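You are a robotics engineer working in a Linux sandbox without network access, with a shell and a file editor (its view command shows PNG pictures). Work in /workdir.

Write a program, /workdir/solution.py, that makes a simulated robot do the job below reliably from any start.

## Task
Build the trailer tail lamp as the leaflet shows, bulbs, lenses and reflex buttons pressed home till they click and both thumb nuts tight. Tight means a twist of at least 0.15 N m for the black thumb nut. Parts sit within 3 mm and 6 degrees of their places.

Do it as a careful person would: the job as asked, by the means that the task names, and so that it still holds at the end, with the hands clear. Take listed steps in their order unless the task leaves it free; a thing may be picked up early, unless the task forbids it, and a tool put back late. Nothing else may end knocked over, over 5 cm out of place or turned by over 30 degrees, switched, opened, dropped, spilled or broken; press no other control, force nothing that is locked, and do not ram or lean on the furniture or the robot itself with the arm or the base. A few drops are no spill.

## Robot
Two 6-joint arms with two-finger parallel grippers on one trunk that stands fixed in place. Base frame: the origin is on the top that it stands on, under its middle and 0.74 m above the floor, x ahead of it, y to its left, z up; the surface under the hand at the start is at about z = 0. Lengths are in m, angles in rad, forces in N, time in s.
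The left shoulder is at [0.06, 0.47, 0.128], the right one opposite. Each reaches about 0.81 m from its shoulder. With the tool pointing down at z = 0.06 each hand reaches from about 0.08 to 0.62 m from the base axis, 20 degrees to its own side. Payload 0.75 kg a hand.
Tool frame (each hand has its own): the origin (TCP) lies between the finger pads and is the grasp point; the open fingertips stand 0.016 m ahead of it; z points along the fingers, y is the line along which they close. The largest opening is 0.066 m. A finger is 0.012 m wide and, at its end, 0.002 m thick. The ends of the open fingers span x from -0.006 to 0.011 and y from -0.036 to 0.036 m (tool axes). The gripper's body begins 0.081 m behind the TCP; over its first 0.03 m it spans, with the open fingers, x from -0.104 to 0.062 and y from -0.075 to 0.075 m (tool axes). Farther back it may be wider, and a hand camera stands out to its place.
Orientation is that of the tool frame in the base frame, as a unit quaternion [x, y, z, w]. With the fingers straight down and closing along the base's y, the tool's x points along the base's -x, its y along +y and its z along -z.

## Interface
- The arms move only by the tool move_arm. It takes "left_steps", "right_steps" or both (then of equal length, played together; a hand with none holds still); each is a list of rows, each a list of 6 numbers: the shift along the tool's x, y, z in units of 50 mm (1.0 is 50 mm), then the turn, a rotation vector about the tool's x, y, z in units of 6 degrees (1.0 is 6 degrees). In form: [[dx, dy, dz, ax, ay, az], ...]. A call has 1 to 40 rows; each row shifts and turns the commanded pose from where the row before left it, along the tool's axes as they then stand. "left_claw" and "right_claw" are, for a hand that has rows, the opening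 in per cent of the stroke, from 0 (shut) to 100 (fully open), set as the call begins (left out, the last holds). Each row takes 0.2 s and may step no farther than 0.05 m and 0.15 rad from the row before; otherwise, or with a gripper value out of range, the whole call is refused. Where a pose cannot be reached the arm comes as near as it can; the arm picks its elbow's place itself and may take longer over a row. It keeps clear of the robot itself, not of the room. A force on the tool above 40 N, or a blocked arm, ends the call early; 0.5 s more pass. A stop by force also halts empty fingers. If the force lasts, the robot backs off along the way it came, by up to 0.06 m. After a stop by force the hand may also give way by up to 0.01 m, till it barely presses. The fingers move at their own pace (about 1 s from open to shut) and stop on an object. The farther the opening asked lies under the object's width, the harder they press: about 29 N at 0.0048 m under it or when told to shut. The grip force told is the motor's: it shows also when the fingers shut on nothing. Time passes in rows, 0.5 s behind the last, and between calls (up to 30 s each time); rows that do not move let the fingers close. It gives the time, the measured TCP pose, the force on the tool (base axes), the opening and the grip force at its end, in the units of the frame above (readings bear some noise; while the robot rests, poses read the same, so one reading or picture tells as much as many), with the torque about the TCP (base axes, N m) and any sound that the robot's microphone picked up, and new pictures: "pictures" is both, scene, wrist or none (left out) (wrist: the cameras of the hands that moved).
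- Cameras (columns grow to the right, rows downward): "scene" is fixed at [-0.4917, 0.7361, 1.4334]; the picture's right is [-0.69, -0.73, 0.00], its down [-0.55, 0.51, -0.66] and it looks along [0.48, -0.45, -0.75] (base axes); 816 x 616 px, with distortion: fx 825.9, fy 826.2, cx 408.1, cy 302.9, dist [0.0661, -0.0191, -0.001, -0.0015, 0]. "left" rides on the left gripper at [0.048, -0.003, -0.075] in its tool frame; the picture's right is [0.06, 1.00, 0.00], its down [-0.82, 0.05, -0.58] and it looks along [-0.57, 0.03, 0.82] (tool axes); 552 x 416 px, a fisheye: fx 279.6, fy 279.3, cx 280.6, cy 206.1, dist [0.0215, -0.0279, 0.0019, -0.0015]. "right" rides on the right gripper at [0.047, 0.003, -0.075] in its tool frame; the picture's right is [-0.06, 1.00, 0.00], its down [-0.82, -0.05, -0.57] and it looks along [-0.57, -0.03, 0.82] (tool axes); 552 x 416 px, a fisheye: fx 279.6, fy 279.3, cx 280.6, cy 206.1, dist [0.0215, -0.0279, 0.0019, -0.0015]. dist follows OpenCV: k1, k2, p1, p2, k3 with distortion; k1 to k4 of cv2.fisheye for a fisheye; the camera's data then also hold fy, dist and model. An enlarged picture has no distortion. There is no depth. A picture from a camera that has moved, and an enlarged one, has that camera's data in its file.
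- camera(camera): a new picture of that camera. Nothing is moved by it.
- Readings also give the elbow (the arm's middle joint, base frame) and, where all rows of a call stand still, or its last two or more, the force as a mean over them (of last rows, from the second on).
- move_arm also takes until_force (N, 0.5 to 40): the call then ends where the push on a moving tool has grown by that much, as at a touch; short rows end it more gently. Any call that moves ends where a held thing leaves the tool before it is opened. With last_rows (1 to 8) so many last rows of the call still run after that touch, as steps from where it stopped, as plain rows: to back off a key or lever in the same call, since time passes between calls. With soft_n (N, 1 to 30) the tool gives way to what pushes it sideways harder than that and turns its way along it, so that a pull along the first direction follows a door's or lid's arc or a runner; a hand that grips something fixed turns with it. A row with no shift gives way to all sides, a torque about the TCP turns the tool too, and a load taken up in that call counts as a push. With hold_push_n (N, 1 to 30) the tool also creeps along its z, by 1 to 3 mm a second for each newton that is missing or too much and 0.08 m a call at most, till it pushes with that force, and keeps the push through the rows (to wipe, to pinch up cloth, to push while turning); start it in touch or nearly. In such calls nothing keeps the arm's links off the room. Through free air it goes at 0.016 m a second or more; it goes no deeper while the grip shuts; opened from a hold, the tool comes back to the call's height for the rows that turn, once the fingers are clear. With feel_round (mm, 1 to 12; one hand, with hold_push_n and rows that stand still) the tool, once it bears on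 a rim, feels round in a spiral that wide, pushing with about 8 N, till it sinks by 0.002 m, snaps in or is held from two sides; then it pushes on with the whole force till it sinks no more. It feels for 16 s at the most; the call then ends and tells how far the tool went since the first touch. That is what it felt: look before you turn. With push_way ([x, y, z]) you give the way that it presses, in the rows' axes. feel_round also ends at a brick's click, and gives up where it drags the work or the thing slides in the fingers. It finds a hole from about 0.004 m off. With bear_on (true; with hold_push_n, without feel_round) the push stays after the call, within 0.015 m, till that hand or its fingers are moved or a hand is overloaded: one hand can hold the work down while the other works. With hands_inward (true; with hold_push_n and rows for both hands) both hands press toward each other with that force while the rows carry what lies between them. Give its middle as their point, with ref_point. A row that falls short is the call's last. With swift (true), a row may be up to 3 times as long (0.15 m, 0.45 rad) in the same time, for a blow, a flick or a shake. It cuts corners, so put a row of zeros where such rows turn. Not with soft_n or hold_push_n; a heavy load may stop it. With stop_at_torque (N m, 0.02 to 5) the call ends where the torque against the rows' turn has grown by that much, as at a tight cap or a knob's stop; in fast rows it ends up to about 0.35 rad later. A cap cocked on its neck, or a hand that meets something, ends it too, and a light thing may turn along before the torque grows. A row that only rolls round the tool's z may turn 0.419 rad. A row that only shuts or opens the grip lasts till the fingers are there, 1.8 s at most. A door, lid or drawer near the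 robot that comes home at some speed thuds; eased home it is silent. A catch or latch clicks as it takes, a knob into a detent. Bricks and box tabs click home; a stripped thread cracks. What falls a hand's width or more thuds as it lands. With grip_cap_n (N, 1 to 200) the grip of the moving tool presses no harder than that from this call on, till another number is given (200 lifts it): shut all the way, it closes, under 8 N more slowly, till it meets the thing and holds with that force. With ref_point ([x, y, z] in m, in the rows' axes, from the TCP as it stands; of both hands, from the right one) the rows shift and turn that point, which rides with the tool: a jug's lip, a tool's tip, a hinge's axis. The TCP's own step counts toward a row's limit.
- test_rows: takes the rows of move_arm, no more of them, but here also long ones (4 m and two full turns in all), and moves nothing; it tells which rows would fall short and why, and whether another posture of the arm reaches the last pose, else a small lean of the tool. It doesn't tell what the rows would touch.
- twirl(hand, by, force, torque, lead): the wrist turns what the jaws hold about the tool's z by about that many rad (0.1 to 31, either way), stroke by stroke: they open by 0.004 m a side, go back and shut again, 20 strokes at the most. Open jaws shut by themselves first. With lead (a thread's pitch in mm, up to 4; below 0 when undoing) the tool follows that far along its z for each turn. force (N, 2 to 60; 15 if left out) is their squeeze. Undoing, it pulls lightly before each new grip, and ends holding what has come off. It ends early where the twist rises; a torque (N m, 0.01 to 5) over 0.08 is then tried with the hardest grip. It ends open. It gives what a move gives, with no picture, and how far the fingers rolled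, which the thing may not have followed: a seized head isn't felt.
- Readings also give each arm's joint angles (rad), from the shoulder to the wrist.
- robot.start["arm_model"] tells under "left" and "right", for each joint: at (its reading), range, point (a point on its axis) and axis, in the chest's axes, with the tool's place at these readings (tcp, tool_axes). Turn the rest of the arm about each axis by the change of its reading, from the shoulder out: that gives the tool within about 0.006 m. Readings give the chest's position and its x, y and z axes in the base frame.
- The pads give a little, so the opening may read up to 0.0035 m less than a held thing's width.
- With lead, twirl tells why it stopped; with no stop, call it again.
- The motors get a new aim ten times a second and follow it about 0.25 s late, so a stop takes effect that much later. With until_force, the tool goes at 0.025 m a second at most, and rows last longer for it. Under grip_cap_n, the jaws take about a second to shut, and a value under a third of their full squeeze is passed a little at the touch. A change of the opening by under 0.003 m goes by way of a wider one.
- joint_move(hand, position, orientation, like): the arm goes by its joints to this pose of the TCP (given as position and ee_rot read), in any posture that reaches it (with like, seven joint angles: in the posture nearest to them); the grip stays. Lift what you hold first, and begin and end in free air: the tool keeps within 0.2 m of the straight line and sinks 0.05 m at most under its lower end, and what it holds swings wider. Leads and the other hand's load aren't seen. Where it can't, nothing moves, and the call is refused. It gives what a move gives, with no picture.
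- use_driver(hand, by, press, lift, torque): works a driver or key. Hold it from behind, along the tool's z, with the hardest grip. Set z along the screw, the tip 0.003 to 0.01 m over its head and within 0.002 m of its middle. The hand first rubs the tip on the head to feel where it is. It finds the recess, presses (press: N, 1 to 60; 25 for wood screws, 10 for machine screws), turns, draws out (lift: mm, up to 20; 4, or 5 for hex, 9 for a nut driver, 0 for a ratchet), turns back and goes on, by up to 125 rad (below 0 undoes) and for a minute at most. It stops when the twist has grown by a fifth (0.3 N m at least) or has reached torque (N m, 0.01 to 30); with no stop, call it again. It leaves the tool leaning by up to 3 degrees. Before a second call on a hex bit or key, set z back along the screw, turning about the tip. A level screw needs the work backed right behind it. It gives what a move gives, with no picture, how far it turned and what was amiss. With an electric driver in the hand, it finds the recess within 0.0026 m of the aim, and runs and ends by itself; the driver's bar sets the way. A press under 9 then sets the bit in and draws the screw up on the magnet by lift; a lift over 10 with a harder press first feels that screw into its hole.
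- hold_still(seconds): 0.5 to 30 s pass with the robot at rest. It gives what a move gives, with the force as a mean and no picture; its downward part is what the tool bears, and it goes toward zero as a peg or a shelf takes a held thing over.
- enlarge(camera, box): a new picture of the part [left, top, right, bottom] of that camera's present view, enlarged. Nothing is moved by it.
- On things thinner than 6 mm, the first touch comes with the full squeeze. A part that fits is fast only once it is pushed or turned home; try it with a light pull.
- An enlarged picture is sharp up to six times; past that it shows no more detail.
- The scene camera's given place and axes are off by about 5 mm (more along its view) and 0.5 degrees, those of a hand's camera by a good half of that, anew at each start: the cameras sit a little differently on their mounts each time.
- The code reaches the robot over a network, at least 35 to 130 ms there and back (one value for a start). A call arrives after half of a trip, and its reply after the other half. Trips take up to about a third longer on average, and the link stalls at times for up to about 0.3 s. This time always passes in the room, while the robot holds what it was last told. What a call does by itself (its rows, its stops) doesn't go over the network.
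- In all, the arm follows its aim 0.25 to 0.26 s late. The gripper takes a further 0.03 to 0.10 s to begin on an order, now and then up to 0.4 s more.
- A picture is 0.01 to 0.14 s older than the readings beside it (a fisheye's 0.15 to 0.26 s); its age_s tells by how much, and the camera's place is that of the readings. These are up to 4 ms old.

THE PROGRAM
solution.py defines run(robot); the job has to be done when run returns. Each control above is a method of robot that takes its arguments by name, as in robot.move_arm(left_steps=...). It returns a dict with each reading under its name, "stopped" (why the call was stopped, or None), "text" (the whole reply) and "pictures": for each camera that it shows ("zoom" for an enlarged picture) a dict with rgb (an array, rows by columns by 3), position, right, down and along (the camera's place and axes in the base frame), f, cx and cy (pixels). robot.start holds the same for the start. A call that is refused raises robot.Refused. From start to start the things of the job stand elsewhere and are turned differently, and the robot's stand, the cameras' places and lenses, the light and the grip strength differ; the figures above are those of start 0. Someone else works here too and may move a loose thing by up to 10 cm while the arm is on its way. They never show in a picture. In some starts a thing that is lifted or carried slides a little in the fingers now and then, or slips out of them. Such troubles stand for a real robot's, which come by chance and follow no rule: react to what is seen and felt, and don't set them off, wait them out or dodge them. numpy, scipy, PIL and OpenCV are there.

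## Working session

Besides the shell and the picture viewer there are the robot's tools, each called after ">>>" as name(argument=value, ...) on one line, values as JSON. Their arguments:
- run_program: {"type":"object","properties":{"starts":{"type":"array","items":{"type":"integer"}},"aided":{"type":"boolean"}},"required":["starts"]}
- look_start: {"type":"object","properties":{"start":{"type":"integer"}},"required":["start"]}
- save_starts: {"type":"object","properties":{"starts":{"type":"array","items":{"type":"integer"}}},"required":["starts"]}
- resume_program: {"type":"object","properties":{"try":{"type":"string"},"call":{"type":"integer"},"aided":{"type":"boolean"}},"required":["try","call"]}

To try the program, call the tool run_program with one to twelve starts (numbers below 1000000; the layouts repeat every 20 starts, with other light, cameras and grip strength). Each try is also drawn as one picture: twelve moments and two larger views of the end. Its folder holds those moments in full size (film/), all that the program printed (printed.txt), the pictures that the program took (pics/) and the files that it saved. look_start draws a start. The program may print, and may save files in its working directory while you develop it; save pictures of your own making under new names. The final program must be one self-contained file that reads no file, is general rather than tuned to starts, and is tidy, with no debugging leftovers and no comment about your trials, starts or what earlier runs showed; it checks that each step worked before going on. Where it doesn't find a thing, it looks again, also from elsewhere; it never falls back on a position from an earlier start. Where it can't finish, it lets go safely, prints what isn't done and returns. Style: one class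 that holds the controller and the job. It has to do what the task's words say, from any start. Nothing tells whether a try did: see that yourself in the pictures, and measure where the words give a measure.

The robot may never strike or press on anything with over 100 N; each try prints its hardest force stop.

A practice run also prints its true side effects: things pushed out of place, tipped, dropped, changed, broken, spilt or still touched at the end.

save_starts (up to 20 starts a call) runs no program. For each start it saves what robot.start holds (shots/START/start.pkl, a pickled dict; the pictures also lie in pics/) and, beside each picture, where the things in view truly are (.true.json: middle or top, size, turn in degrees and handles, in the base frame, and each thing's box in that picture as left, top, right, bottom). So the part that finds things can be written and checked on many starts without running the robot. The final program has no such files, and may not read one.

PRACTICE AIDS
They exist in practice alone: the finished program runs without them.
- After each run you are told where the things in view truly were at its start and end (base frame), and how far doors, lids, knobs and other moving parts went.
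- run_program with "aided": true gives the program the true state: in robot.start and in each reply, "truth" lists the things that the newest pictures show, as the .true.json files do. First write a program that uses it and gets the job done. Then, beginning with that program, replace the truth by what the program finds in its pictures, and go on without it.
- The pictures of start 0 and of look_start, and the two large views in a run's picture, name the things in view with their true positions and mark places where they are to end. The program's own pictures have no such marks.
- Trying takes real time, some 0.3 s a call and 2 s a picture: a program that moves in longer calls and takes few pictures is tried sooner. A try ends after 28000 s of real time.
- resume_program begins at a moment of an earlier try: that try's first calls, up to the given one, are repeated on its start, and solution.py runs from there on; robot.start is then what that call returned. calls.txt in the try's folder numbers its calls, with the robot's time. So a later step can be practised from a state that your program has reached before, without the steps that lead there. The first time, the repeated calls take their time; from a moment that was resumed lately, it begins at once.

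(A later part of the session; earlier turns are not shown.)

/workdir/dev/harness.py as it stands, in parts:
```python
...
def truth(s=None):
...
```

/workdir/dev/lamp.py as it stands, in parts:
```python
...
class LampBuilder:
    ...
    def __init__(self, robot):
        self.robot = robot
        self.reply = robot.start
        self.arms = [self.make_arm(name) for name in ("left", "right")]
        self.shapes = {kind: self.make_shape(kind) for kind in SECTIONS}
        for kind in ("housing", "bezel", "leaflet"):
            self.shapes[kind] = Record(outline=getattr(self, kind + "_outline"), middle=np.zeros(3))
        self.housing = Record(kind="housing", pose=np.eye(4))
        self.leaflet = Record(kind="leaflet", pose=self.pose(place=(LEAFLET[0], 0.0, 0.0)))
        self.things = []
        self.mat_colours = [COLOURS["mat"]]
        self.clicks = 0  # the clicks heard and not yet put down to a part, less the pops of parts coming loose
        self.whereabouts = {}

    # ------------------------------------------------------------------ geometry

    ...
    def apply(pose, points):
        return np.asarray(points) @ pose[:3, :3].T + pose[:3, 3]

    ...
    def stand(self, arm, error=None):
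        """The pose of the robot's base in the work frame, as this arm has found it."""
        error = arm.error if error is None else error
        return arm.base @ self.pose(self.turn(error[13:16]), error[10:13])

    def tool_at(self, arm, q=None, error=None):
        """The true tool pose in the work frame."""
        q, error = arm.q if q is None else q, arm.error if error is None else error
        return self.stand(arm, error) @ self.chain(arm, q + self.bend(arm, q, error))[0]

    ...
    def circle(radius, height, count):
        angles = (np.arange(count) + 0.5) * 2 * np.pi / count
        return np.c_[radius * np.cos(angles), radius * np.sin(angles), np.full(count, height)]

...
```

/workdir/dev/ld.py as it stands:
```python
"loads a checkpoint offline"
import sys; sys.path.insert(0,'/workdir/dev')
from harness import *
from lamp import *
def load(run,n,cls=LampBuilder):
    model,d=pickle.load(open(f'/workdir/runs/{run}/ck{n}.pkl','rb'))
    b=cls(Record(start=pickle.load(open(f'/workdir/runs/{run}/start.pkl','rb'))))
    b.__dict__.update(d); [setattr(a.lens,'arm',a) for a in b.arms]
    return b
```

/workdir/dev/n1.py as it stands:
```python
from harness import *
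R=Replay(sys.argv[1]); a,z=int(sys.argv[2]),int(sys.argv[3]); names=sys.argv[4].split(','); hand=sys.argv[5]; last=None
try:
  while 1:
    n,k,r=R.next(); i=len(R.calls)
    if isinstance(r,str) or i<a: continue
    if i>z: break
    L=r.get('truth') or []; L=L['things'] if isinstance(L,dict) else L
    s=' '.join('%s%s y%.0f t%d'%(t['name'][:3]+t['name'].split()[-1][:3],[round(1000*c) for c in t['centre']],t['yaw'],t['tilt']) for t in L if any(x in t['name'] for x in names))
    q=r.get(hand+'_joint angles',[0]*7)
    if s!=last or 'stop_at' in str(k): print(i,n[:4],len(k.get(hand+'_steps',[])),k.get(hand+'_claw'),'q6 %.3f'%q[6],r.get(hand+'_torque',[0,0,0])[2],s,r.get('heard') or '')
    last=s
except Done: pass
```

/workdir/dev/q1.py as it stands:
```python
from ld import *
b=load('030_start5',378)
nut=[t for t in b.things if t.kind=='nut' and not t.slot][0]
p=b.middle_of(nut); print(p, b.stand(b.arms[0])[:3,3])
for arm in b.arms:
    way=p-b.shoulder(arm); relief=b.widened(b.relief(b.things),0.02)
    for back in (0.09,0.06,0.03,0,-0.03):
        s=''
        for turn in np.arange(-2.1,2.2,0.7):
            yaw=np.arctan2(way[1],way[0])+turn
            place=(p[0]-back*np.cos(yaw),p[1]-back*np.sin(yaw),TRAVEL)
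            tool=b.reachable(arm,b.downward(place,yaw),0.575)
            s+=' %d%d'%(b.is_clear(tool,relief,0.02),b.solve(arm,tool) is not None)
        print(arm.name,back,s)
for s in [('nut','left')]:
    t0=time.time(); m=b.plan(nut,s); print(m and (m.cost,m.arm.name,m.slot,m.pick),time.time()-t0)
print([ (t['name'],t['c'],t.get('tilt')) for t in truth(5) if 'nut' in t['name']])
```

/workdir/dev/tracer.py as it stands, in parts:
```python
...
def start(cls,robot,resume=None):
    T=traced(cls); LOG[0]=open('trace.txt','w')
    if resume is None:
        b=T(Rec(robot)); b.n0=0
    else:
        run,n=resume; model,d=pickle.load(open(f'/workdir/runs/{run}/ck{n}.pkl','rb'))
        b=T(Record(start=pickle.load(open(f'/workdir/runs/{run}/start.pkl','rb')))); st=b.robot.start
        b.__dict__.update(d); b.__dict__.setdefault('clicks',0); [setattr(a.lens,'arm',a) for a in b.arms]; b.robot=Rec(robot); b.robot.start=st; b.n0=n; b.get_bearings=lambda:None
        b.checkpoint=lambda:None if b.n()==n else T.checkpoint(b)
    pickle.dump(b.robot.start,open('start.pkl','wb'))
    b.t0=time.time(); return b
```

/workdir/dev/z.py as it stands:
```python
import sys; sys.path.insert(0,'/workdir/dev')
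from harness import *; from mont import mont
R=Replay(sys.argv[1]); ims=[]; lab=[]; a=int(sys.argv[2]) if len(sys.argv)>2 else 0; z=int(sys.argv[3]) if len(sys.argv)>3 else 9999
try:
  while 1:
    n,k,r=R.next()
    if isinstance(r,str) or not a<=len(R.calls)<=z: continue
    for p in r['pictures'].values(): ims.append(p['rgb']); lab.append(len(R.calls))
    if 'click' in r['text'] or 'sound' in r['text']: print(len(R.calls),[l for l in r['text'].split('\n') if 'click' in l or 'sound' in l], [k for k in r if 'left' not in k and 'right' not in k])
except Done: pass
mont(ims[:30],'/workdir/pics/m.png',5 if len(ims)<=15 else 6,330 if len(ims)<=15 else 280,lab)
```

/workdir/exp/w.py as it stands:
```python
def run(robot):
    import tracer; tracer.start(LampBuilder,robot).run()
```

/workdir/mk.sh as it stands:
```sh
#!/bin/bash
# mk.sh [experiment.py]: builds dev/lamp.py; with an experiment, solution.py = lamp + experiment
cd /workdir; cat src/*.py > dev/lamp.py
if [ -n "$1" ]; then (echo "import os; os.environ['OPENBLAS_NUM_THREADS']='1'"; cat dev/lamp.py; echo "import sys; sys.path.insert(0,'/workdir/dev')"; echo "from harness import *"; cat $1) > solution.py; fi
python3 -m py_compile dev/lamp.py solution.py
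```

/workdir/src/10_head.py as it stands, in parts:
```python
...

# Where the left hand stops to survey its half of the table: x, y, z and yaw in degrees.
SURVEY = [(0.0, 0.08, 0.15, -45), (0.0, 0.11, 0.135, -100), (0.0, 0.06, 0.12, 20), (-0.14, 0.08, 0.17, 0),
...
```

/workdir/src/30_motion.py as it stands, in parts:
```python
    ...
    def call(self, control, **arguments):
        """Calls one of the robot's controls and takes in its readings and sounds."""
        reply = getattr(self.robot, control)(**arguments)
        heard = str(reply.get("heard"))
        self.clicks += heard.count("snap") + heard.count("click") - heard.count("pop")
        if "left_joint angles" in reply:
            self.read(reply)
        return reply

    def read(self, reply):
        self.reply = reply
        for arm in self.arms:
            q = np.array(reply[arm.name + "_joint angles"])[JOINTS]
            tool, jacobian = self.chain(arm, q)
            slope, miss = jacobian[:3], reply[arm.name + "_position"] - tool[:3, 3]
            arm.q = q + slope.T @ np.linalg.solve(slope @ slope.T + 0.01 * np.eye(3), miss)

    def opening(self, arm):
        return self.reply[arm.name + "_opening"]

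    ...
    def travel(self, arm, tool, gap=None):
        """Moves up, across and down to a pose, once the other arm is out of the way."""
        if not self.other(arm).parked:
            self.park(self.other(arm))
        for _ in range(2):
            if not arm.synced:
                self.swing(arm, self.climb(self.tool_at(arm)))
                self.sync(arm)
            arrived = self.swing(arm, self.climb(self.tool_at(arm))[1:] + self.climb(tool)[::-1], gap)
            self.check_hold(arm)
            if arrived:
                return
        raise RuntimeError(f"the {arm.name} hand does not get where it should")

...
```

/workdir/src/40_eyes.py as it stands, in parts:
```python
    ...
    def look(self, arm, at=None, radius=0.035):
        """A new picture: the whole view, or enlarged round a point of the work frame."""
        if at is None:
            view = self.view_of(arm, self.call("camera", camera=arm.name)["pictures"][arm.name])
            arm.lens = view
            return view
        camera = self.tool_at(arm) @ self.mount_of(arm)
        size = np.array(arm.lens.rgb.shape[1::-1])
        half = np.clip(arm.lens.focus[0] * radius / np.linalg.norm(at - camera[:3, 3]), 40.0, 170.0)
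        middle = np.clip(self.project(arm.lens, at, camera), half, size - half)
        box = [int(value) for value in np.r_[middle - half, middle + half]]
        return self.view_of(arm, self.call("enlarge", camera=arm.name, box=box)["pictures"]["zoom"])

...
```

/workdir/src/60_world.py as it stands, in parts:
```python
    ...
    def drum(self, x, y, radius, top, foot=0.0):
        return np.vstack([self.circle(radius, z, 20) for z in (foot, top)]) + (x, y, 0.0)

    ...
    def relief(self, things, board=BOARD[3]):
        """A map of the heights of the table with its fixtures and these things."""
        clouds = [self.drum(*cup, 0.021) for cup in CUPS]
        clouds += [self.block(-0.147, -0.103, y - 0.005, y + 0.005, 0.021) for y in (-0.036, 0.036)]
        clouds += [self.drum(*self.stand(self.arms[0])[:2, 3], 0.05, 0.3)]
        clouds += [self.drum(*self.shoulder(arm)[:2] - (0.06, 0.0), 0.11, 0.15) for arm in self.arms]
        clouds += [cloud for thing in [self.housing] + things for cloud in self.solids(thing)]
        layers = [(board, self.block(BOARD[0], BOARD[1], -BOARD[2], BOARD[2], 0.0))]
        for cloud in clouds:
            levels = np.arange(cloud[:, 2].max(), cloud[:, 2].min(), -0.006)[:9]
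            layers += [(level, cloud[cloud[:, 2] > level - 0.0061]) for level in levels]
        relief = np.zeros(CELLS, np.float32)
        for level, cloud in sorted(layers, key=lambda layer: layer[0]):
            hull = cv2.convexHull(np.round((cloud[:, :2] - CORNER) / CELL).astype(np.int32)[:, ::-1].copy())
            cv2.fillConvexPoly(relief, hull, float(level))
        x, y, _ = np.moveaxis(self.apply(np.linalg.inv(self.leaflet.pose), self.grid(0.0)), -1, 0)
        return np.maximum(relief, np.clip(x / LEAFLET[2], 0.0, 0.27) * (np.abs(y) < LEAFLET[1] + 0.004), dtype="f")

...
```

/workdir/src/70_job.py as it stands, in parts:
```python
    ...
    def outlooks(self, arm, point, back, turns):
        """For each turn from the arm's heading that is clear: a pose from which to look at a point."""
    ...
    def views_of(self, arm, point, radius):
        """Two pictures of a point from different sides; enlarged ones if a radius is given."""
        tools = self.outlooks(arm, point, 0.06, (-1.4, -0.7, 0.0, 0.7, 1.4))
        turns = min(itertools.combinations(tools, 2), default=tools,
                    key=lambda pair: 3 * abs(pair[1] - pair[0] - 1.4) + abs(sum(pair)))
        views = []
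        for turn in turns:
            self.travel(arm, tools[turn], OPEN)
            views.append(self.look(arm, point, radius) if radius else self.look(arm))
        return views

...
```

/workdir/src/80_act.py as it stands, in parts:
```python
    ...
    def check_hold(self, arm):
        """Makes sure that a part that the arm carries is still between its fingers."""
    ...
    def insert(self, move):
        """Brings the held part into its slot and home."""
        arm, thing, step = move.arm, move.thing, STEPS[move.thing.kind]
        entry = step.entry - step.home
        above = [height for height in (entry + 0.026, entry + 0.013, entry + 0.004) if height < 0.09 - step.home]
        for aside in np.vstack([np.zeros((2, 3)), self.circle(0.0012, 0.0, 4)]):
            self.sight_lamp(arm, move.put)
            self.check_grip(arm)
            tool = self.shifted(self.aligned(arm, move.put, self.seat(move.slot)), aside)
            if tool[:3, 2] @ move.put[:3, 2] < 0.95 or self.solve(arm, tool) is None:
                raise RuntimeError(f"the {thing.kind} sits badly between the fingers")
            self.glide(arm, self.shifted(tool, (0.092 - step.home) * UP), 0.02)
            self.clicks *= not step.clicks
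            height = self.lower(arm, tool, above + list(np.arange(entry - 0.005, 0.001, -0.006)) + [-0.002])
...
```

```bash
cd /workdir; awk '$1>=540' runs/030_start3/trace.txt | cut -c1-230
```

```text
541   stroke () 200 T 0.03 [0.8 0.6 1.9] 2 -86/44 -172/41
543   stroke () 200 T 0.07 [0.6 0.6 2.2] 2 -154/44 -172/41
545   stroke () 200 T 0.03 [0.8 0.4 2.1] 2 138/44 -172/41
547   stroke () 200 T 0.05 [0.6 0.3 2.1] 2 70/44 -172/41
549   stroke () 200 T 0.04 [0.8 0.4 2.1] 2 2/43 -172/41
551   stroke () 200 T 0.03 [0.8 0.4 2.2] 2 -67/43 -172/41
553   stroke () 200 T 0.06 [0.9 0.5 2.2] 2 -135/43 -172/41
555   stroke () 200 T 0.03 [0.8 0.5 2.4] 2 157/43 -172/41
558   stroke () 200 T -0.01 [0.6 0.0 1.1] 3 90/43 -172/41
560   stroke () 200 T 0.08 [0.8 0.3 1.2] 2 22/42 -172/41
562   stroke () 200 T 0.02 [0.9 0.3 1.1] 2 -46/42 -172/41
564   stroke () 200 T 0.07 [0.8 0.3 1.2] 2 -114/42 -172/41
566   stroke () 200 T 0.06 [0.8 0.5 1.2] 2 178/42 -171/41
568   stroke () 200 T 0.03 [0.4 0.2 1.4] 2 110/42 -171/41
569   HEARD pop
570   stroke () 7 T 0.08 [0.5 0.2 1.7] 2 42/41 -171/41
572   stroke () 7 T 0.05 [1.1 0.1 1.8] 2 -26/41 -171/41
574   stroke () 7 T 0.10 [0.7 -0.3 1.7] 2 -85/41 -171/41
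576   stroke () 7 T 0.09 [-0.2 -0.9 1.5] 2 -112/41 -171/41
579 == advance ('nut', 'left') t=940 real 1666
581   lamp [-0.2 -1.4 -0.1] yaw -0.24 0.91 from [5.2 -6.7] calls 2
586   lower 35:(0.0 0.7 35.5 F4) 20:(-0.6 0.2 20.1 F3) 8:(-0.3 0.3 8.2 F3) 0:(-0.8 1.1 0.5 F3)
587   HEARD snap
588   stroke (12,)  T 0.38 [0.3 0.8 2.2] 2 -154/41 -171/41
591   stroke (30,)  T 0.35 [-0.0 -0.9 1.2] 3 -156/41 -171/41
598   lamp [-0.1 -0.4 -0.1] yaw -0.17 0.87 from [-5.6 4.3] calls 4
603   lower 35:(0.2 -0.3 35.3 F4) 20:(-0.7 0.1 20.1 F3) 8:(0.4 0.2 8.6 F3) 0:(0.3 -0.1 0.6 F4)
605   stroke (12,)  T 0.42 [-0.2 0.1 -0.2] 2 -156/41 152/41
607   stroke (30,)  T 0.45 [-0.3 -0.0 0.6] 2 -156/41 150/41
610 == advance ('button', 'left') t=1000 real 1758
616   inspect left [135.9 314.6 16.5] -> button/red [136.2 314.5 18.8] t1 0.93 
616   plan button/red left left 0.0 lean 1 roll -2 str 0.467 -> SEAT lean 0 roll 13 str 0.440
619   lower 47:(0.3 -0.9 48.1 F3) 37:(0.1 -0.3 36.7 F1)
620   last look [-0.4 0.4 -1.9] 0.94
623   lower 22:(-0.4 -0.5 23.4 F2) 9:(-0.4 -0.2 10.2 F3) 0:(-0.7 -0.5 0.5 F3)
625   picked, opening 0.0323
627   lamp [-0.8 -1.5 -0.1] yaw -0.20 0.88 from [38.4 -29.4] calls 2
628   grip [0.9 0.0 10.2] moved [-0.9 -0.3 -1.6] [-0.2 -2.9 -0.0] 0.88 0.86 0.95 0.33
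633   lower 32:(0.1 0.3 32.2 F5) 19:(0.1 0.1 19.5 F2) 10:(-0.0 0.9 10.4 F3) -2:(1.3 -0.1 1.4 F5)
634   HEARD snap
634   press -4:(1.3 -0.4 0.2 F13) 1
638   seat button/red True 0.97 [1.1 -0.1 2.0] t0 | 0.97 [1.1 -0.1 2.1] t0 | 0.31 [1.8 -1.9 15.0] t8
638 == advance ('button', 'right') t=1038 real 1806
642   inspect left [-199.6 178.9 9.1] -> button/red [-199.4 177.9 11.0] t29 0.95 
642   plan button/red right left 8.8 lean 10 roll -134 str 0.296 -> SEAT lean 20 roll 29 str 0.572
645   lower 47:(-2.4 -4.4 47.8 F4) 37:(-1.6 -2.8 37.9 F4)
646   last look [0.4 0.2 -1.0] 0.89
649   lower 22:(-1.6 -1.7 23.1 F4) 9:(0.9 -0.7 10.3 F4) 0:(0.1 -0.4 2.0 F4)
650   lower -0:(-0.0 -0.3 1.1 F4)
652   picked, opening 0.0326
654   lamp [-0.8 -0.7 0.8] yaw 0.29 0.77 from [-3.5 12.8] calls 2
655   grip [1.8 0.0 11.6] moved [0.4 0.0 1.9] [0.0 -4.7 -0.0] 0.68 0.67 0.69 0.68
660   lower 31:(-0.0 -1.0 32.7 F0) 19:(-1.3 1.4 12.6 F2) 10:(-0.4 -0.2 12.5 F2) -2:(0.4 -0.0 4.6 F16)
663   lamp [-0.3 -2.0 1.2] yaw 0.32 0.68 from [0.4 11.9] calls 2
664   grip [2.2 0.0 13.4] moved [-0.5 -0.4 0.0] [0.1 5.3 -0.0] 0.68 0.60 0.70 0.53
669   lower 32:(-1.3 -0.4 35.7 F1) 19:(-0.4 1.6 17.7 F3) 10:(-0.6 1.6 8.4 F2) -2:(0.1 0.3 4.7 F7)
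674   lamp [-0.9 -0.1 1.1] yaw 0.11 0.78 from [-19.6 11.3] calls 4
675   grip [1.7 -0.4 13.4] moved [0.0 0.0 0.0] [0.0 0.0 0.0] 0.48 0.44 0.55 0.37
680   lower 32:(-0.6 0.8 30.4 F3) 18:(-1.4 0.2 17.7 F3) 10:(-0.5 0.8 8.2 F2) -2:(0.6 -0.5 5.1 F12)
683   lamp [-0.8 -0.5 1.1] yaw 0.12 0.71 from [-3.0 11.8] calls 2
684   grip [1.7 -0.4 13.4] moved [0.4 0.1 -0.1] [0.2 2.4 -0.1] 0.48 0.49 0.57 0.46
689   lower 31:(-1.0 0.3 30.0 F3) 19:(-1.0 0.3 17.4 F2) 10:(-0.9 -0.2 8.3 F3) -2:(-0.4 -0.6 5.2 F16)
692   lamp [-0.8 -0.5 1.1] yaw 0.11 0.71 from [-4.7 11.6] calls 2
693   grip [2.1 -0.4 13.4] moved [-0.7 0.0 0.5] [0.0 0.6 -0.0] 0.59 0.58 0.65 0.51
698   lower 32:(-1.7 -0.5 31.0 F4) 19:(-0.8 0.5 18.3 F3) 10:(-0.5 0.6 8.1 F3) -2:(0.3 -0.9 5.0 F14)
701   lamp [-1.1 -0.5 0.9] yaw 0.10 0.72 from [-3.5 11.9] calls 2
702   grip [1.4 -0.3 13.9] moved [0.4 -0.0 0.3] [-0.0 0.3 0.0] 0.58 0.56 0.61 0.52
707   lower 32:(-0.3 -0.1 30.1 F2) 18:(-0.6 1.0 17.3 F2) 10:(-0.8 1.0 8.6 F3) -2:(0.1 -0.1 4.6 F11)
708   TROUBLE RuntimeError('the button does not go in')
710   grip [1.8 -0.4 14.2] moved [-0.2 0.4 -2.3] [0.0 5.8 -0.0] 0.84 0.78 0.94 0.33
714   lower 40:(1.1 0.3 41.9 F0) 20:(-0.1 0.3 21.5 F4) 7:(0.2 -0.1 9.2 F3) -2:(-0.2 -0.2 1.0 F8)
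717 == advance ('button', 'right') t=1138 real 1944
721   inspect left [-199.2 177.8 11.0] -> button/red [-198.6 176.7 11.0] t29 0.91 
721   plan button/red right left 8.1 lean 10 roll -122 str 0.302 -> SEAT lean 20 roll 30 str 0.572
724   lower 47:(-1.1 -3.8 46.9 F4) 37:(-0.6 -3.2 37.3 F4)
725   last look [-0.7 -0.1 -1.3] 0.90
728   lower 22:(-0.8 -2.4 22.3 F4) 9:(-0.9 -2.0 9.7 F4) 0:(-1.0 -1.3 1.2 F4)
730   picked, opening 0.0326
732   lamp [-0.7 -0.5 0.9] yaw 0.15 0.76 from [-20.2 5.3] calls 2
733   grip [0.9 0.0 11.0] moved [1.7 -0.1 -0.5] [-0.2 -0.9 0.1] 0.65 0.62 0.79 0.56
738   HEARD snap
738   lower 32:(-0.5 -0.7 36.7 F3) 19:(-0.7 -0.0 17.4 F3) 10:(-1.0 0.6 8.9 F3) -2:(0.6 -0.7 0.9 F3)
742   seat button/red True 0.89 [0.8 -0.4 2.2] t3 | 0.97 [0.1 0.1 2.8] t0 | 0.26 [1.9 -0.2 14.6] t3
```

```bash
cd /workdir/dev; python3 z.py ../runs/030_start3 646 742; python3 n1.py ../runs/030_start3 646 742 button left
```

```text
646 enla 0 None q6 0.000 0 redbut[310, 130, 28] y-42 t0 redbut[150, 193, 10] y15 t29 
651 move 6 0.0 q6 -2.124 0.04 redbut[310, 130, 28] y-42 t0 redbut[150, 194, 10] y14 t28 
652 move 4 None q6 -2.162 -0.06 redbut[310, 130, 28] y-42 t0 redbut[148, 190, 54] y14 t28 
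653 move 30 None q6 0.541 -0.03 redbut[310, 130, 28] y-42 t0 redbut[305, -90, 137] y-176 t2 
656 move 2 None q6 0.525 -0.01 redbut[310, 130, 28] y-42 t0 redbut[303, -89, 102] y-176 t4 
657 move 6 None q6 0.536 -0.02 redbut[310, 130, 28] y-42 t0 redbut[308, -102, 61] y-176 t4 
658 move 2 None q6 0.546 0.01 redbut[310, 130, 28] y-42 t0 redbut[307, -99, 42] y-176 t4 
659 move 1 None q6 0.546 0.06 redbut[310, 130, 28] y-42 t0 redbut[308, -101, 41] y-176 t4 
660 move 2 None q6 0.552 0.03 redbut[310, 130, 28] y-42 t0 redbut[308, -101, 34] y-175 t9 
661 move 4 None q6 0.538 -0.02 redbut[310, 130, 28] y-42 t0 redbut[308, -100, 59] y-175 t10 
662 move 5 None q6 0.545 -0.02 redbut[310, 130, 28] y-42 t0 redbut[308, -90, 112] y-175 t6 
665 move 1 None q6 0.562 0.04 redbut[310, 130, 28] y-42 t0 redbut[306, -102, 104] y-176 t5 
666 move 6 None q6 0.583 0.03 redbut[310, 130, 28] y-42 t0 redbut[307, -102, 65] y-176 t5 
667 move 3 None q6 0.595 0.04 redbut[310, 130, 28] y-42 t0 redbut[308, -100, 47] y-176 t5 
668 move 2 None q6 0.600 0.04 redbut[310, 130, 28] y-42 t0 redbut[308, -99, 38] y-176 t4 
669 move 2 None q6 0.602 0.03 redbut[310, 130, 28] y-42 t0 redbut[308, -101, 34] y-176 t6 
670 move 5 None q6 0.592 -0.01 redbut[310, 130, 28] y-42 t0 redbut[309, -101, 61] y-176 t6 
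671 move 4 None q6 0.552 0.04 redbut[310, 130, 28] y-42 t0 redbut[304, -91, 110] y-176 t8 
672 came 0 None q6 0.000 0 redbut[310, 130, 28] y-42 t0 redbut[304, -91, 111] y-176 t8 
673 move 3 None q6 0.574 -0.04 redbut[310, 130, 28] y-42 t0 redbut[288, -91, 131] y-176 t8 
675 enla 0 None q6 0.000 0 redbut[310, 130, 28] y-42 t0 redbut[288, -90, 131] y-176 t8 
676 move 3 None q6 0.559 0.04 redbut[310, 130, 28] y-42 t0 redbut[307, -97, 99] y-176 t7 
677 move 5 None q6 0.579 0.01 redbut[310, 130, 28] y-42 t0 redbut[308, -97, 59] y-176 t7 
678 move 2 None q6 0.595 0.02 redbut[310, 130, 28] y-42 t0 redbut[307, -98, 47] y-176 t7 
679 move 2 None q6 0.600 0.0 redbut[310, 130, 28] y-42 t0 redbut[307, -97, 37] y-176 t7 
680 move 2 None q6 0.609 0.03 redbut[310, 130, 28] y-42 t0 redbut[308, -99, 34] y-176 t6 
681 move 5 None q6 0.593 -0.02 redbut[310, 130, 28] y-42 t0 redbut[308, -98, 61] y-176 t6 
682 move 4 None q6 0.548 -0.03 redbut[310, 130, 28] y-42 t0 redbut[304, -90, 108] y-176 t8 
685 move 1 None q6 0.588 0.0 redbut[310, 130, 28] y-42 t0 redbut[305, -99, 103] y-176 t4 
686 move 6 None q6 0.613 0.01 redbut[310, 130, 28] y-42 t0 redbut[306, -99, 59] y176 t4 
687 move 2 None q6 0.621 0.03 redbut[310, 130, 28] y-42 t0 redbut[306, -98, 46] y176 t4 
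688 move 2 None q6 0.628 0.08 redbut[310, 130, 28] y-42 t0 redbut[306, -99, 38] y176 t4 
689 move 2 None q6 0.634 -0.01 redbut[310, 130, 28] y-42 t0 redbut[306, -99, 34] y176 t4 
690 move 5 None q6 0.616 -0.03 redbut[310, 130, 28] y-42 t0 redbut[306, -100, 61] y176 t5 
691 move 4 None q6 0.550 0.0 redbut[310, 130, 28] y-42 t0 redbut[303, -90, 116] y176 t8 
694 move 1 None q6 0.590 0.01 redbut[310, 130, 28] y-42 t0 redbut[305, -99, 102] y176 t5 
695 move 6 None q6 0.616 0.03 redbut[310, 130, 28] y-42 t0 redbut[304, -101, 60] y175 t4 
696 move 2 None q6 0.634 0.06 redbut[310, 130, 28] y-42 t0 redbut[305, -99, 47] y176 t4 
697 move 2 None q6 0.637 0.05 redbut[310, 130, 28] y-42 t0 redbut[305, -99, 37] y176 t4 
698 move 2 None q6 0.646 0.03 redbut[310, 130, 28] y-42 t0 redbut[306, -101, 34] y175 t4 
699 move 5 None q6 0.630 -0.04 redbut[310, 130, 28] y-42 t0 redbut[306, -100, 62] y176 t4 
700 move 4 None q6 0.546 -0.01 redbut[310, 130, 28] y-42 t0 redbut[304, -90, 124] y176 t8 
703 move 2 None q6 0.588 0.02 redbut[310, 130, 28] y-42 t0 redbut[306, -100, 103] y175 t4 
704 move 6 None q6 0.627 0.06 redbut[310, 130, 28] y-42 t0 redbut[307, -100, 60] y176 t4 
705 move 2 None q6 0.635 0.02 redbut[310, 130, 28] y-42 t0 redbut[307, -99, 47] y176 t4 
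706 move 1 None q6 0.641 -0.01 redbut[310, 130, 28] y-42 t0 redbut[307, -99, 38] y176 t4 
707 move 2 None q6 0.646 0.0 redbut[310, 130, 28] y-42 t0 redbut[308, -100, 34] y175 t5 
708 move 5 None q6 0.627 0.0 redbut[310, 130, 28] y-42 t0 redbut[308, -100, 62] y176 t5 
709 move 31 None q6 -2.211 0.08 redbut[310, 130, 28] y-42 t0 redbut[153, 191, 85] y6 t39 
711 move 5 None q6 -2.351 -0.01 redbut[310, 130, 28] y-42 t0 redbut[152, 193, 51] y3 t29 
712 move 3 None q6 -2.347 -0.01 redbut[310, 130, 28] y-42 t0 redbut[151, 194, 31] y3 t29 
713 move 2 None q6 -2.344 0.0 redbut[310, 130, 28] y-42 t0 redbut[151, 193, 18] y3 t29 
714 move 2 None q6 -2.339 0.04 redbut[310, 130, 28] y-42 t0 redbut[151, 193, 10] y3 t29 
716 move 3 69.69696969696969 q6 -2.339 0.05 redbut[310, 130, 28] y-42 t0 redbut[150, 192, 10] y0 t29 
729 move 6 0.0 q6 -1.920 -0.01 redbut[310, 130, 28] y-42 t0 redbut[150, 192, 10] y1 t29 
730 move 4 None q6 -1.960 -0.03 redbut[310, 130, 28] y-42 t0 redbut[150, 187, 54] y1 t29 
731 move 28 None q6 0.581 -0.07 redbut[310, 130, 28] y-42 t0 redbut[288, -97, 137] y161 t2 
734 move 3 None q6 0.553 0.01 redbut[310, 130, 28] y-42 t0 redbut[309, -101, 101] y161 t1 
735 move 6 None q6 0.572 0.01 redbut[310, 130, 28] y-42 t0 redbut[309, -102, 64] y161 t1 
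736 move 3 None q6 0.576 0.05 redbut[310, 130, 28] y-42 t0 redbut[308, -101, 45] y161 t1 
737 move 1 None q6 0.581 0.02 redbut[310, 130, 28] y-42 t0 redbut[308, -101, 36] y161 t1 
738 move 2 None q6 0.592 -0.04 redbut[310, 130, 28] y-42 t0 redbut[310, -102, 28] y161 t1 snap
740 move 3 69.69696969696969 q6 0.595 0.02 redbut[310, 130, 28] y-42 t0 redbut[310, -102, 28] y161 t0 
```

View /workdir/pics/m.png

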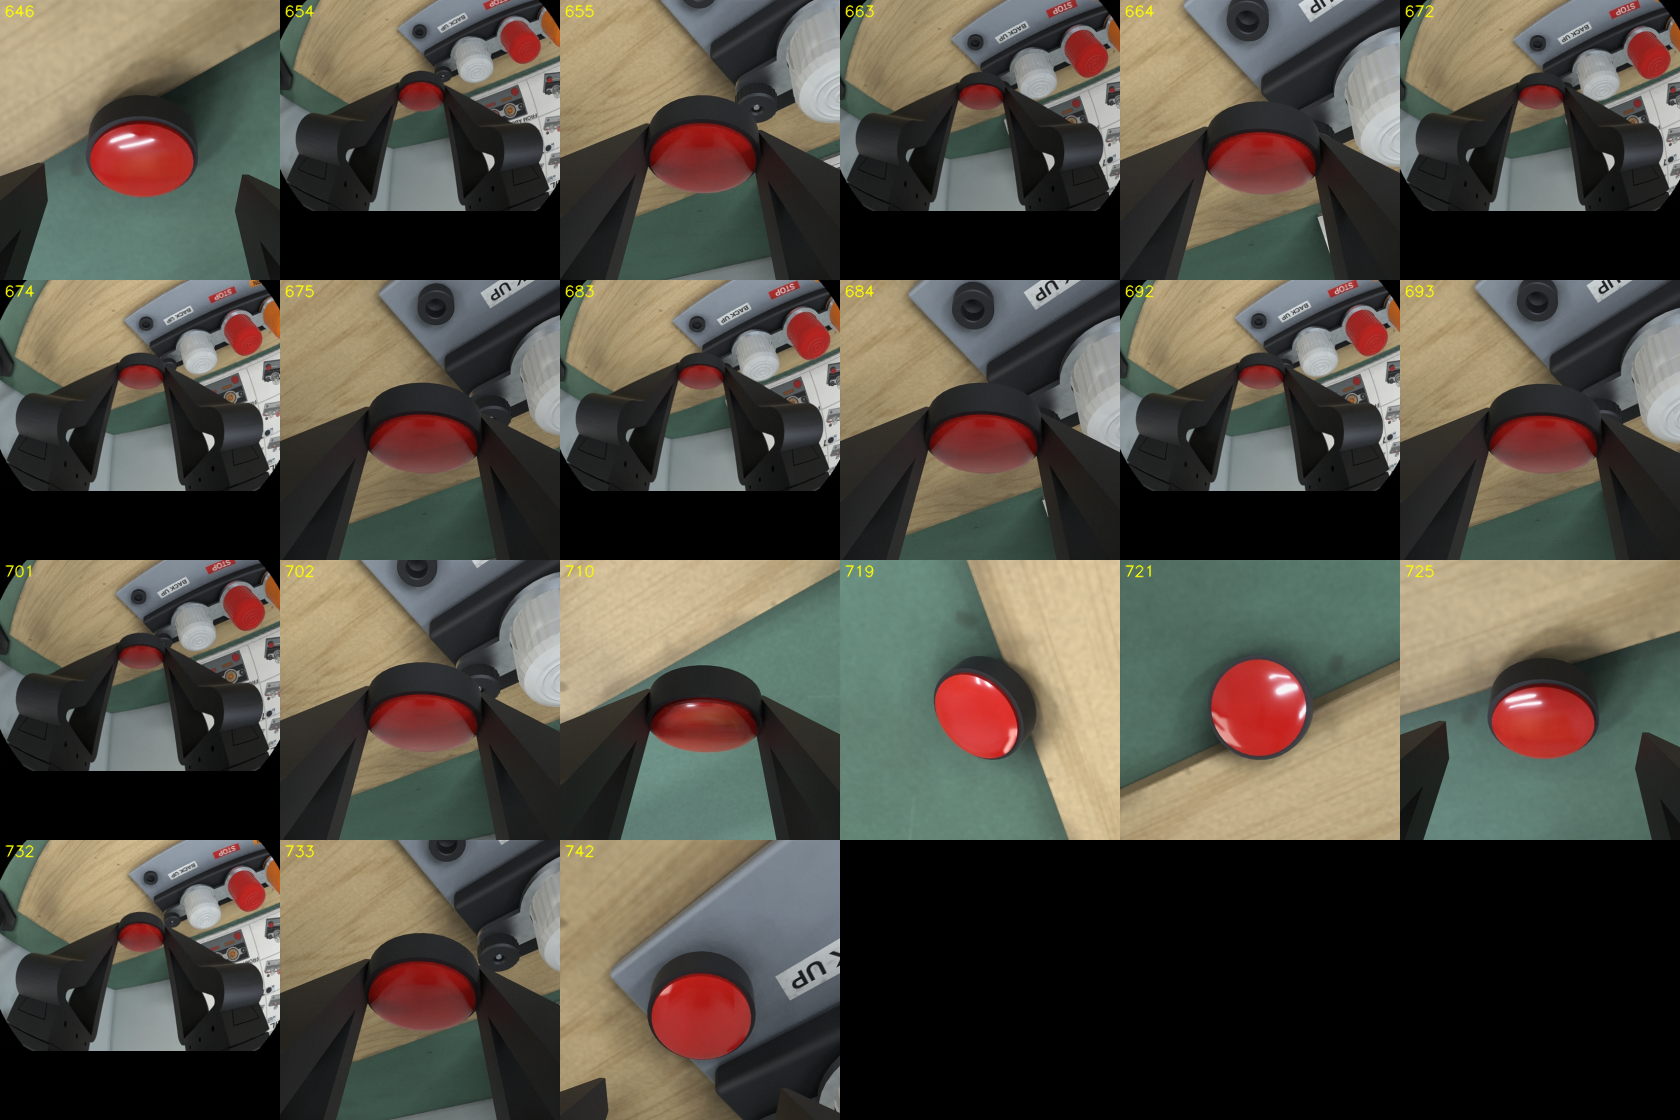

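```bash
cd /workdir; python3 - <<'EOF'
import re
def sub(f,a,b,n=1):
    s=open(f).read(); assert s.count(a)>=1,(f,a); open(f,'w').write(s.replace(a,b) if n==0 else s.replace(a,b,n))
sub('src/10_head.py','''        self.whereabouts = {}
''','''        self.whereabouts = {}
        self.settled = False
''')
sub('src/30_motion.py','''        heard = str(reply.get("heard"))
''','''        self.settled = control in ("hold_still", "camera", "enlarge")
        heard = str(reply.get("heard"))
''')
sub('src/30_motion.py','''    def opening(self, arm):''','''    def settle(self):
        """Lets the arms come to rest, for they creep on after a move and the pictures lag."""
        if not self.settled:
            self.call("hold_still", seconds=0.5)

    def opening(self, arm):''')
sub('src/40_eyes.py','''        if at is None:
            view = self.view_of''','''        self.settle()
        if at is None:
            view = self.view_of''')
sub('src/60_world.py','''        clouds += [self.drum(*self.stand(self.arms[0])[:2, 3], 0.05, 0.3)]
''','''        clouds += [self.apply(self.stand(self.arms[0]), self.drum(*drum)) for drum in TRUNK]
''')
sub('src/10_head.py','''# Where the left hand stops''','''# The robot's trunk in the base frame, as drums (x, y, radius, top): its foot, and a pole that leans back.
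TRUNK = [(0.0, 0.0, 0.055, 0.09), (-0.025, 0.0, 0.05, 0.3)]

# Where the left hand stops''')
sub('src/70_job.py','''        tools = self.outlooks(arm, point, 0.06, (-1.4, -0.7, 0.0, 0.7, 1.4))
''','''        tools = {}
        for back in (0.06, 0.09, 0.03, 0.12):
            if len(tools) < 2:
                tools = {**self.outlooks(arm, point, back, np.arange(-2.1, 2.2, 0.7)), **tools}
''')
sub('src/70_job.py','''itertools.combinations(tools, 2)''','''itertools.combinations(sorted(tools), 2)''')
sub('src/80_act.py','''        self.check_hold(arm)
        thing, tool = arm.held, self.tool_at(arm)
''','''        self.settle()
        self.check_hold(arm)
        thing, tool = arm.held, self.tool_at(arm)
''')
sub('src/80_act.py','self.circle(0.0012, 0.0, 4)','self.circle(0.0018, 0.0, 5)')
EOF
grep -n "clicks',0" dev/tracer.py; sed -i "s/b.__dict__.setdefault('clicks',0);/b.__dict__.setdefault('clicks',0); b.settled=False;/" dev/tracer.py; ./mk.sh exp/w.py; cd dev; python3 q1.py; cd ..; python3 - <<'EOF'
import sys; sys.path.insert(0,'/workdir/dev')
from harness import *
for s in range(20):
    T=truth(s)
    print(s,' '.join('%s(%d,%d)t%d'%(t['name'].split()[-1][:4],t['c'][0]*1000,t['c'][1]*1000,t['tilt']) for t in T if t.get('tilt',0)>8), '| n=',len(T))
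EOF
```

```text
89:        b.__dict__.update(d); b.__dict__.setdefault('clicks',0); [setattr(a.lens,'arm',a) for a in b.arms]; b.robot=Rec(robot); b.robot.start=st; b.n0=n; b.get_bearings=lambda:None
[-0.2  -0.09  0.01] [-0.29 -0.01 -0.  ]
left 0.09  01 11 01 01 01 01 01
left 0.06  01 01 01 01 01 01 01
left 0.03  01 01 01 01 01 01 01
left 0  01 01 01 01 01 01 01
left -0.03  01 01 01 01 01 01 01
right 0.09  01 01 01 11 11 11 11
right 0.06  01 01 01 01 01 01 11
right 0.03  01 01 01 01 01 01 01
right 0  01 01 01 01 01 01 01
right -0.03  11 11 01 01 01 01 01
(np.float64(5.2537998673276185), 'left', ('nut', 'left'), array([[-0.15,  0.97,  0.19, -0.2 ],
       [ 0.99,  0.14,  0.05, -0.1 ],
       [ 0.02,  0.19, -0.98,  0.02],
       [ 0.  ,  0.  ,  0.  ,  1.  ]])) 0.04793691635131836
[('black thumb nut', array([-0.2 , -0.09,  0.01]), 12), ('black thumb nut', array([ 0.13, -0.12,  0.02]), 0)]
0 bowl(153,327)t19 | n= 16
1 bowl(147,357)t28 bulb(158,135)t52 nut(150,-265)t16 butt(-200,180)t29 | n= 16
2 bulb(166,394)t90 butt(-18,312)t29 | n= 16
3 butt(-199,178)t29 | n= 16
4 butt(15,293)t29 | n= 16
5 nut(-201,-93)t12 butt(123,409)t9 | n= 16
6 bowl(-5,413)t19 | n= 16
7 bowl(150,273)t22 nut(-198,-35)t61 | n= 16
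8 butt(25,323)t29 | n= 16
9 bulb(157,-87)t55 lens(47,-409)t17 | n= 16
10 bowl(149,369)t23 lens(88,-415)t14 nut(152,-261)t12 | n= 16
11 bowl(146,303)t30 butt(28,252)t29 | n= 16
12 bowl(26,410)t22 bowl(-197,61)t28 | n= 16
13 lens(154,-315)t15 butt(-64,410)t29 | n= 16
14 bulb(168,287)t90 lens(13,-414)t15 nut(154,-242)t90 | n= 16
15  | n= 16
16 lens(154,-378)t15 | n= 16
17 butt(-71,251)t29 | n= 16
18 lens(145,-412)t11 butt(154,385)t29 | n= 16
19 bowl(150,254)t22 lens(32,-415)t14 | n= 16Traceback (most recent call last):
  File "<stdin>", line 4, in <module>
  File "<stdin>", line 3, in sub
AssertionError: ('src/10_head.py', '        self.whereabouts = {}\n')
```

```bash
cd /workdir; cat > dev/ed.py <<'EOF'
import glob
def sub(a,b,n=1):
    fs=[f for f in sorted(glob.glob('/workdir/src/*.py')) if a in open(f).read()]
    assert len(fs)==1 or (n==0 and fs),(fs,a)
    for f in fs:
        s=open(f).read(); assert n==0 or s.count(a)==1,(f,a,s.count(a)); open(f,'w').write(s.replace(a,b))
EOF
grep -n "whereabouts = {}" src/*.py; tail -c 200 src/10_head.py; PYTHONPATH=dev python3 - <<'EOF'
from ed import sub
sub('''        self.whereabouts = {}
''','''        self.whereabouts = {}
        self.settled = False
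''')
sub('''        heard = str(reply.get("heard"))
''','''        self.settled = control in ("hold_still", "camera", "enlarge")
        heard = str(reply.get("heard"))
''')
sub('''    def opening(self, arm):''','''    def settle(self):
        """Lets the arms come to rest, for they creep on after a move and the pictures lag."""
        if not self.settled:
            self.call("hold_still", seconds=0.5)

    def opening(self, arm):''')
sub('''        if at is None:
            view = self.view_of''','''        self.settle()
        if at is None:
            view = self.view_of''')
sub('''        clouds += [self.drum(*self.stand(self.arms[0])[:2, 3], 0.05, 0.3)]
''','''        clouds += [self.apply(self.stand(self.arms[0]), self.drum(*drum)) for drum in TRUNK]
''')
sub('''# Where the left hand stops''','''# The robot's trunk in the base frame, as drums (x, y, radius, top): its foot, and a pole that leans back.
TRUNK = [(0.0, 0.0, 0.055, 0.09), (-0.025, 0.0, 0.05, 0.3)]

# Where the left hand stops''')
sub('''        tools = self.outlooks(arm, point, 0.06, (-1.4, -0.7, 0.0, 0.7, 1.4))
''','''        tools = {}
        for back in (0.06, 0.09, 0.03, 0.12):
            if len(tools) < 2:
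                tools = {**self.outlooks(arm, point, back, np.arange(-2.1, 2.2, 0.7)), **tools}
''')
sub('''itertools.combinations(tools, 2)''','''itertools.combinations(sorted(tools), 2)''')
sub('''        self.check_hold(arm)
        thing, tool = arm.held, self.tool_at(arm)
''','''        self.settle()
        self.check_hold(arm)
        thing, tool = arm.held, self.tool_at(arm)
''')
sub('self.circle(0.0012, 0.0, 4)','self.circle(0.0018, 0.0, 5)')
EOF
./mk.sh exp/w.py; cd dev; python3 q1.py
```

```text
src/20_math.py:18:        self.whereabouts = {}
 135, 150), "black": (45, 45, 50), "wood": (185, 160, 120),
           "mat": (75, 110, 90), "red": (190, 40, 45), "orange": (215, 125, 35),
           "white": (215, 215, 215), "hole": (15, 15, 15)}
[-0.2  -0.09  0.01] [-0.29 -0.01 -0.  ]
left 0.09  01 11 11 01 01 01 01
left 0.06  01 11 01 01 01 01 01
left 0.03  01 01 01 01 01 01 01
left 0  01 01 01 01 01 01 01
left -0.03  01 01 01 01 11 11 11
right 0.09  01 01 01 11 11 11 11
right 0.06  01 01 01 11 11 11 11
right 0.03  01 01 01 11 01 01 11
right 0  11 11 01 01 01 01 01
right -0.03  11 11 01 01 01 01 01
(np.float64(5.2537998673276185), 'left', ('nut', 'left'), array([[-0.15,  0.97,  0.19, -0.2 ],
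       [ 0.99,  0.14,  0.05, -0.1 ],
       [ 0.02,  0.19, -0.98,  0.02],
       [ 0.  ,  0.  ,  0.  ,  1.  ]])) 0.04821181297302246
[('black thumb nut', array([-0.2 , -0.09,  0.01]), 12), ('black thumb nut', array([ 0.13, -0.12,  0.02]), 0)]
```

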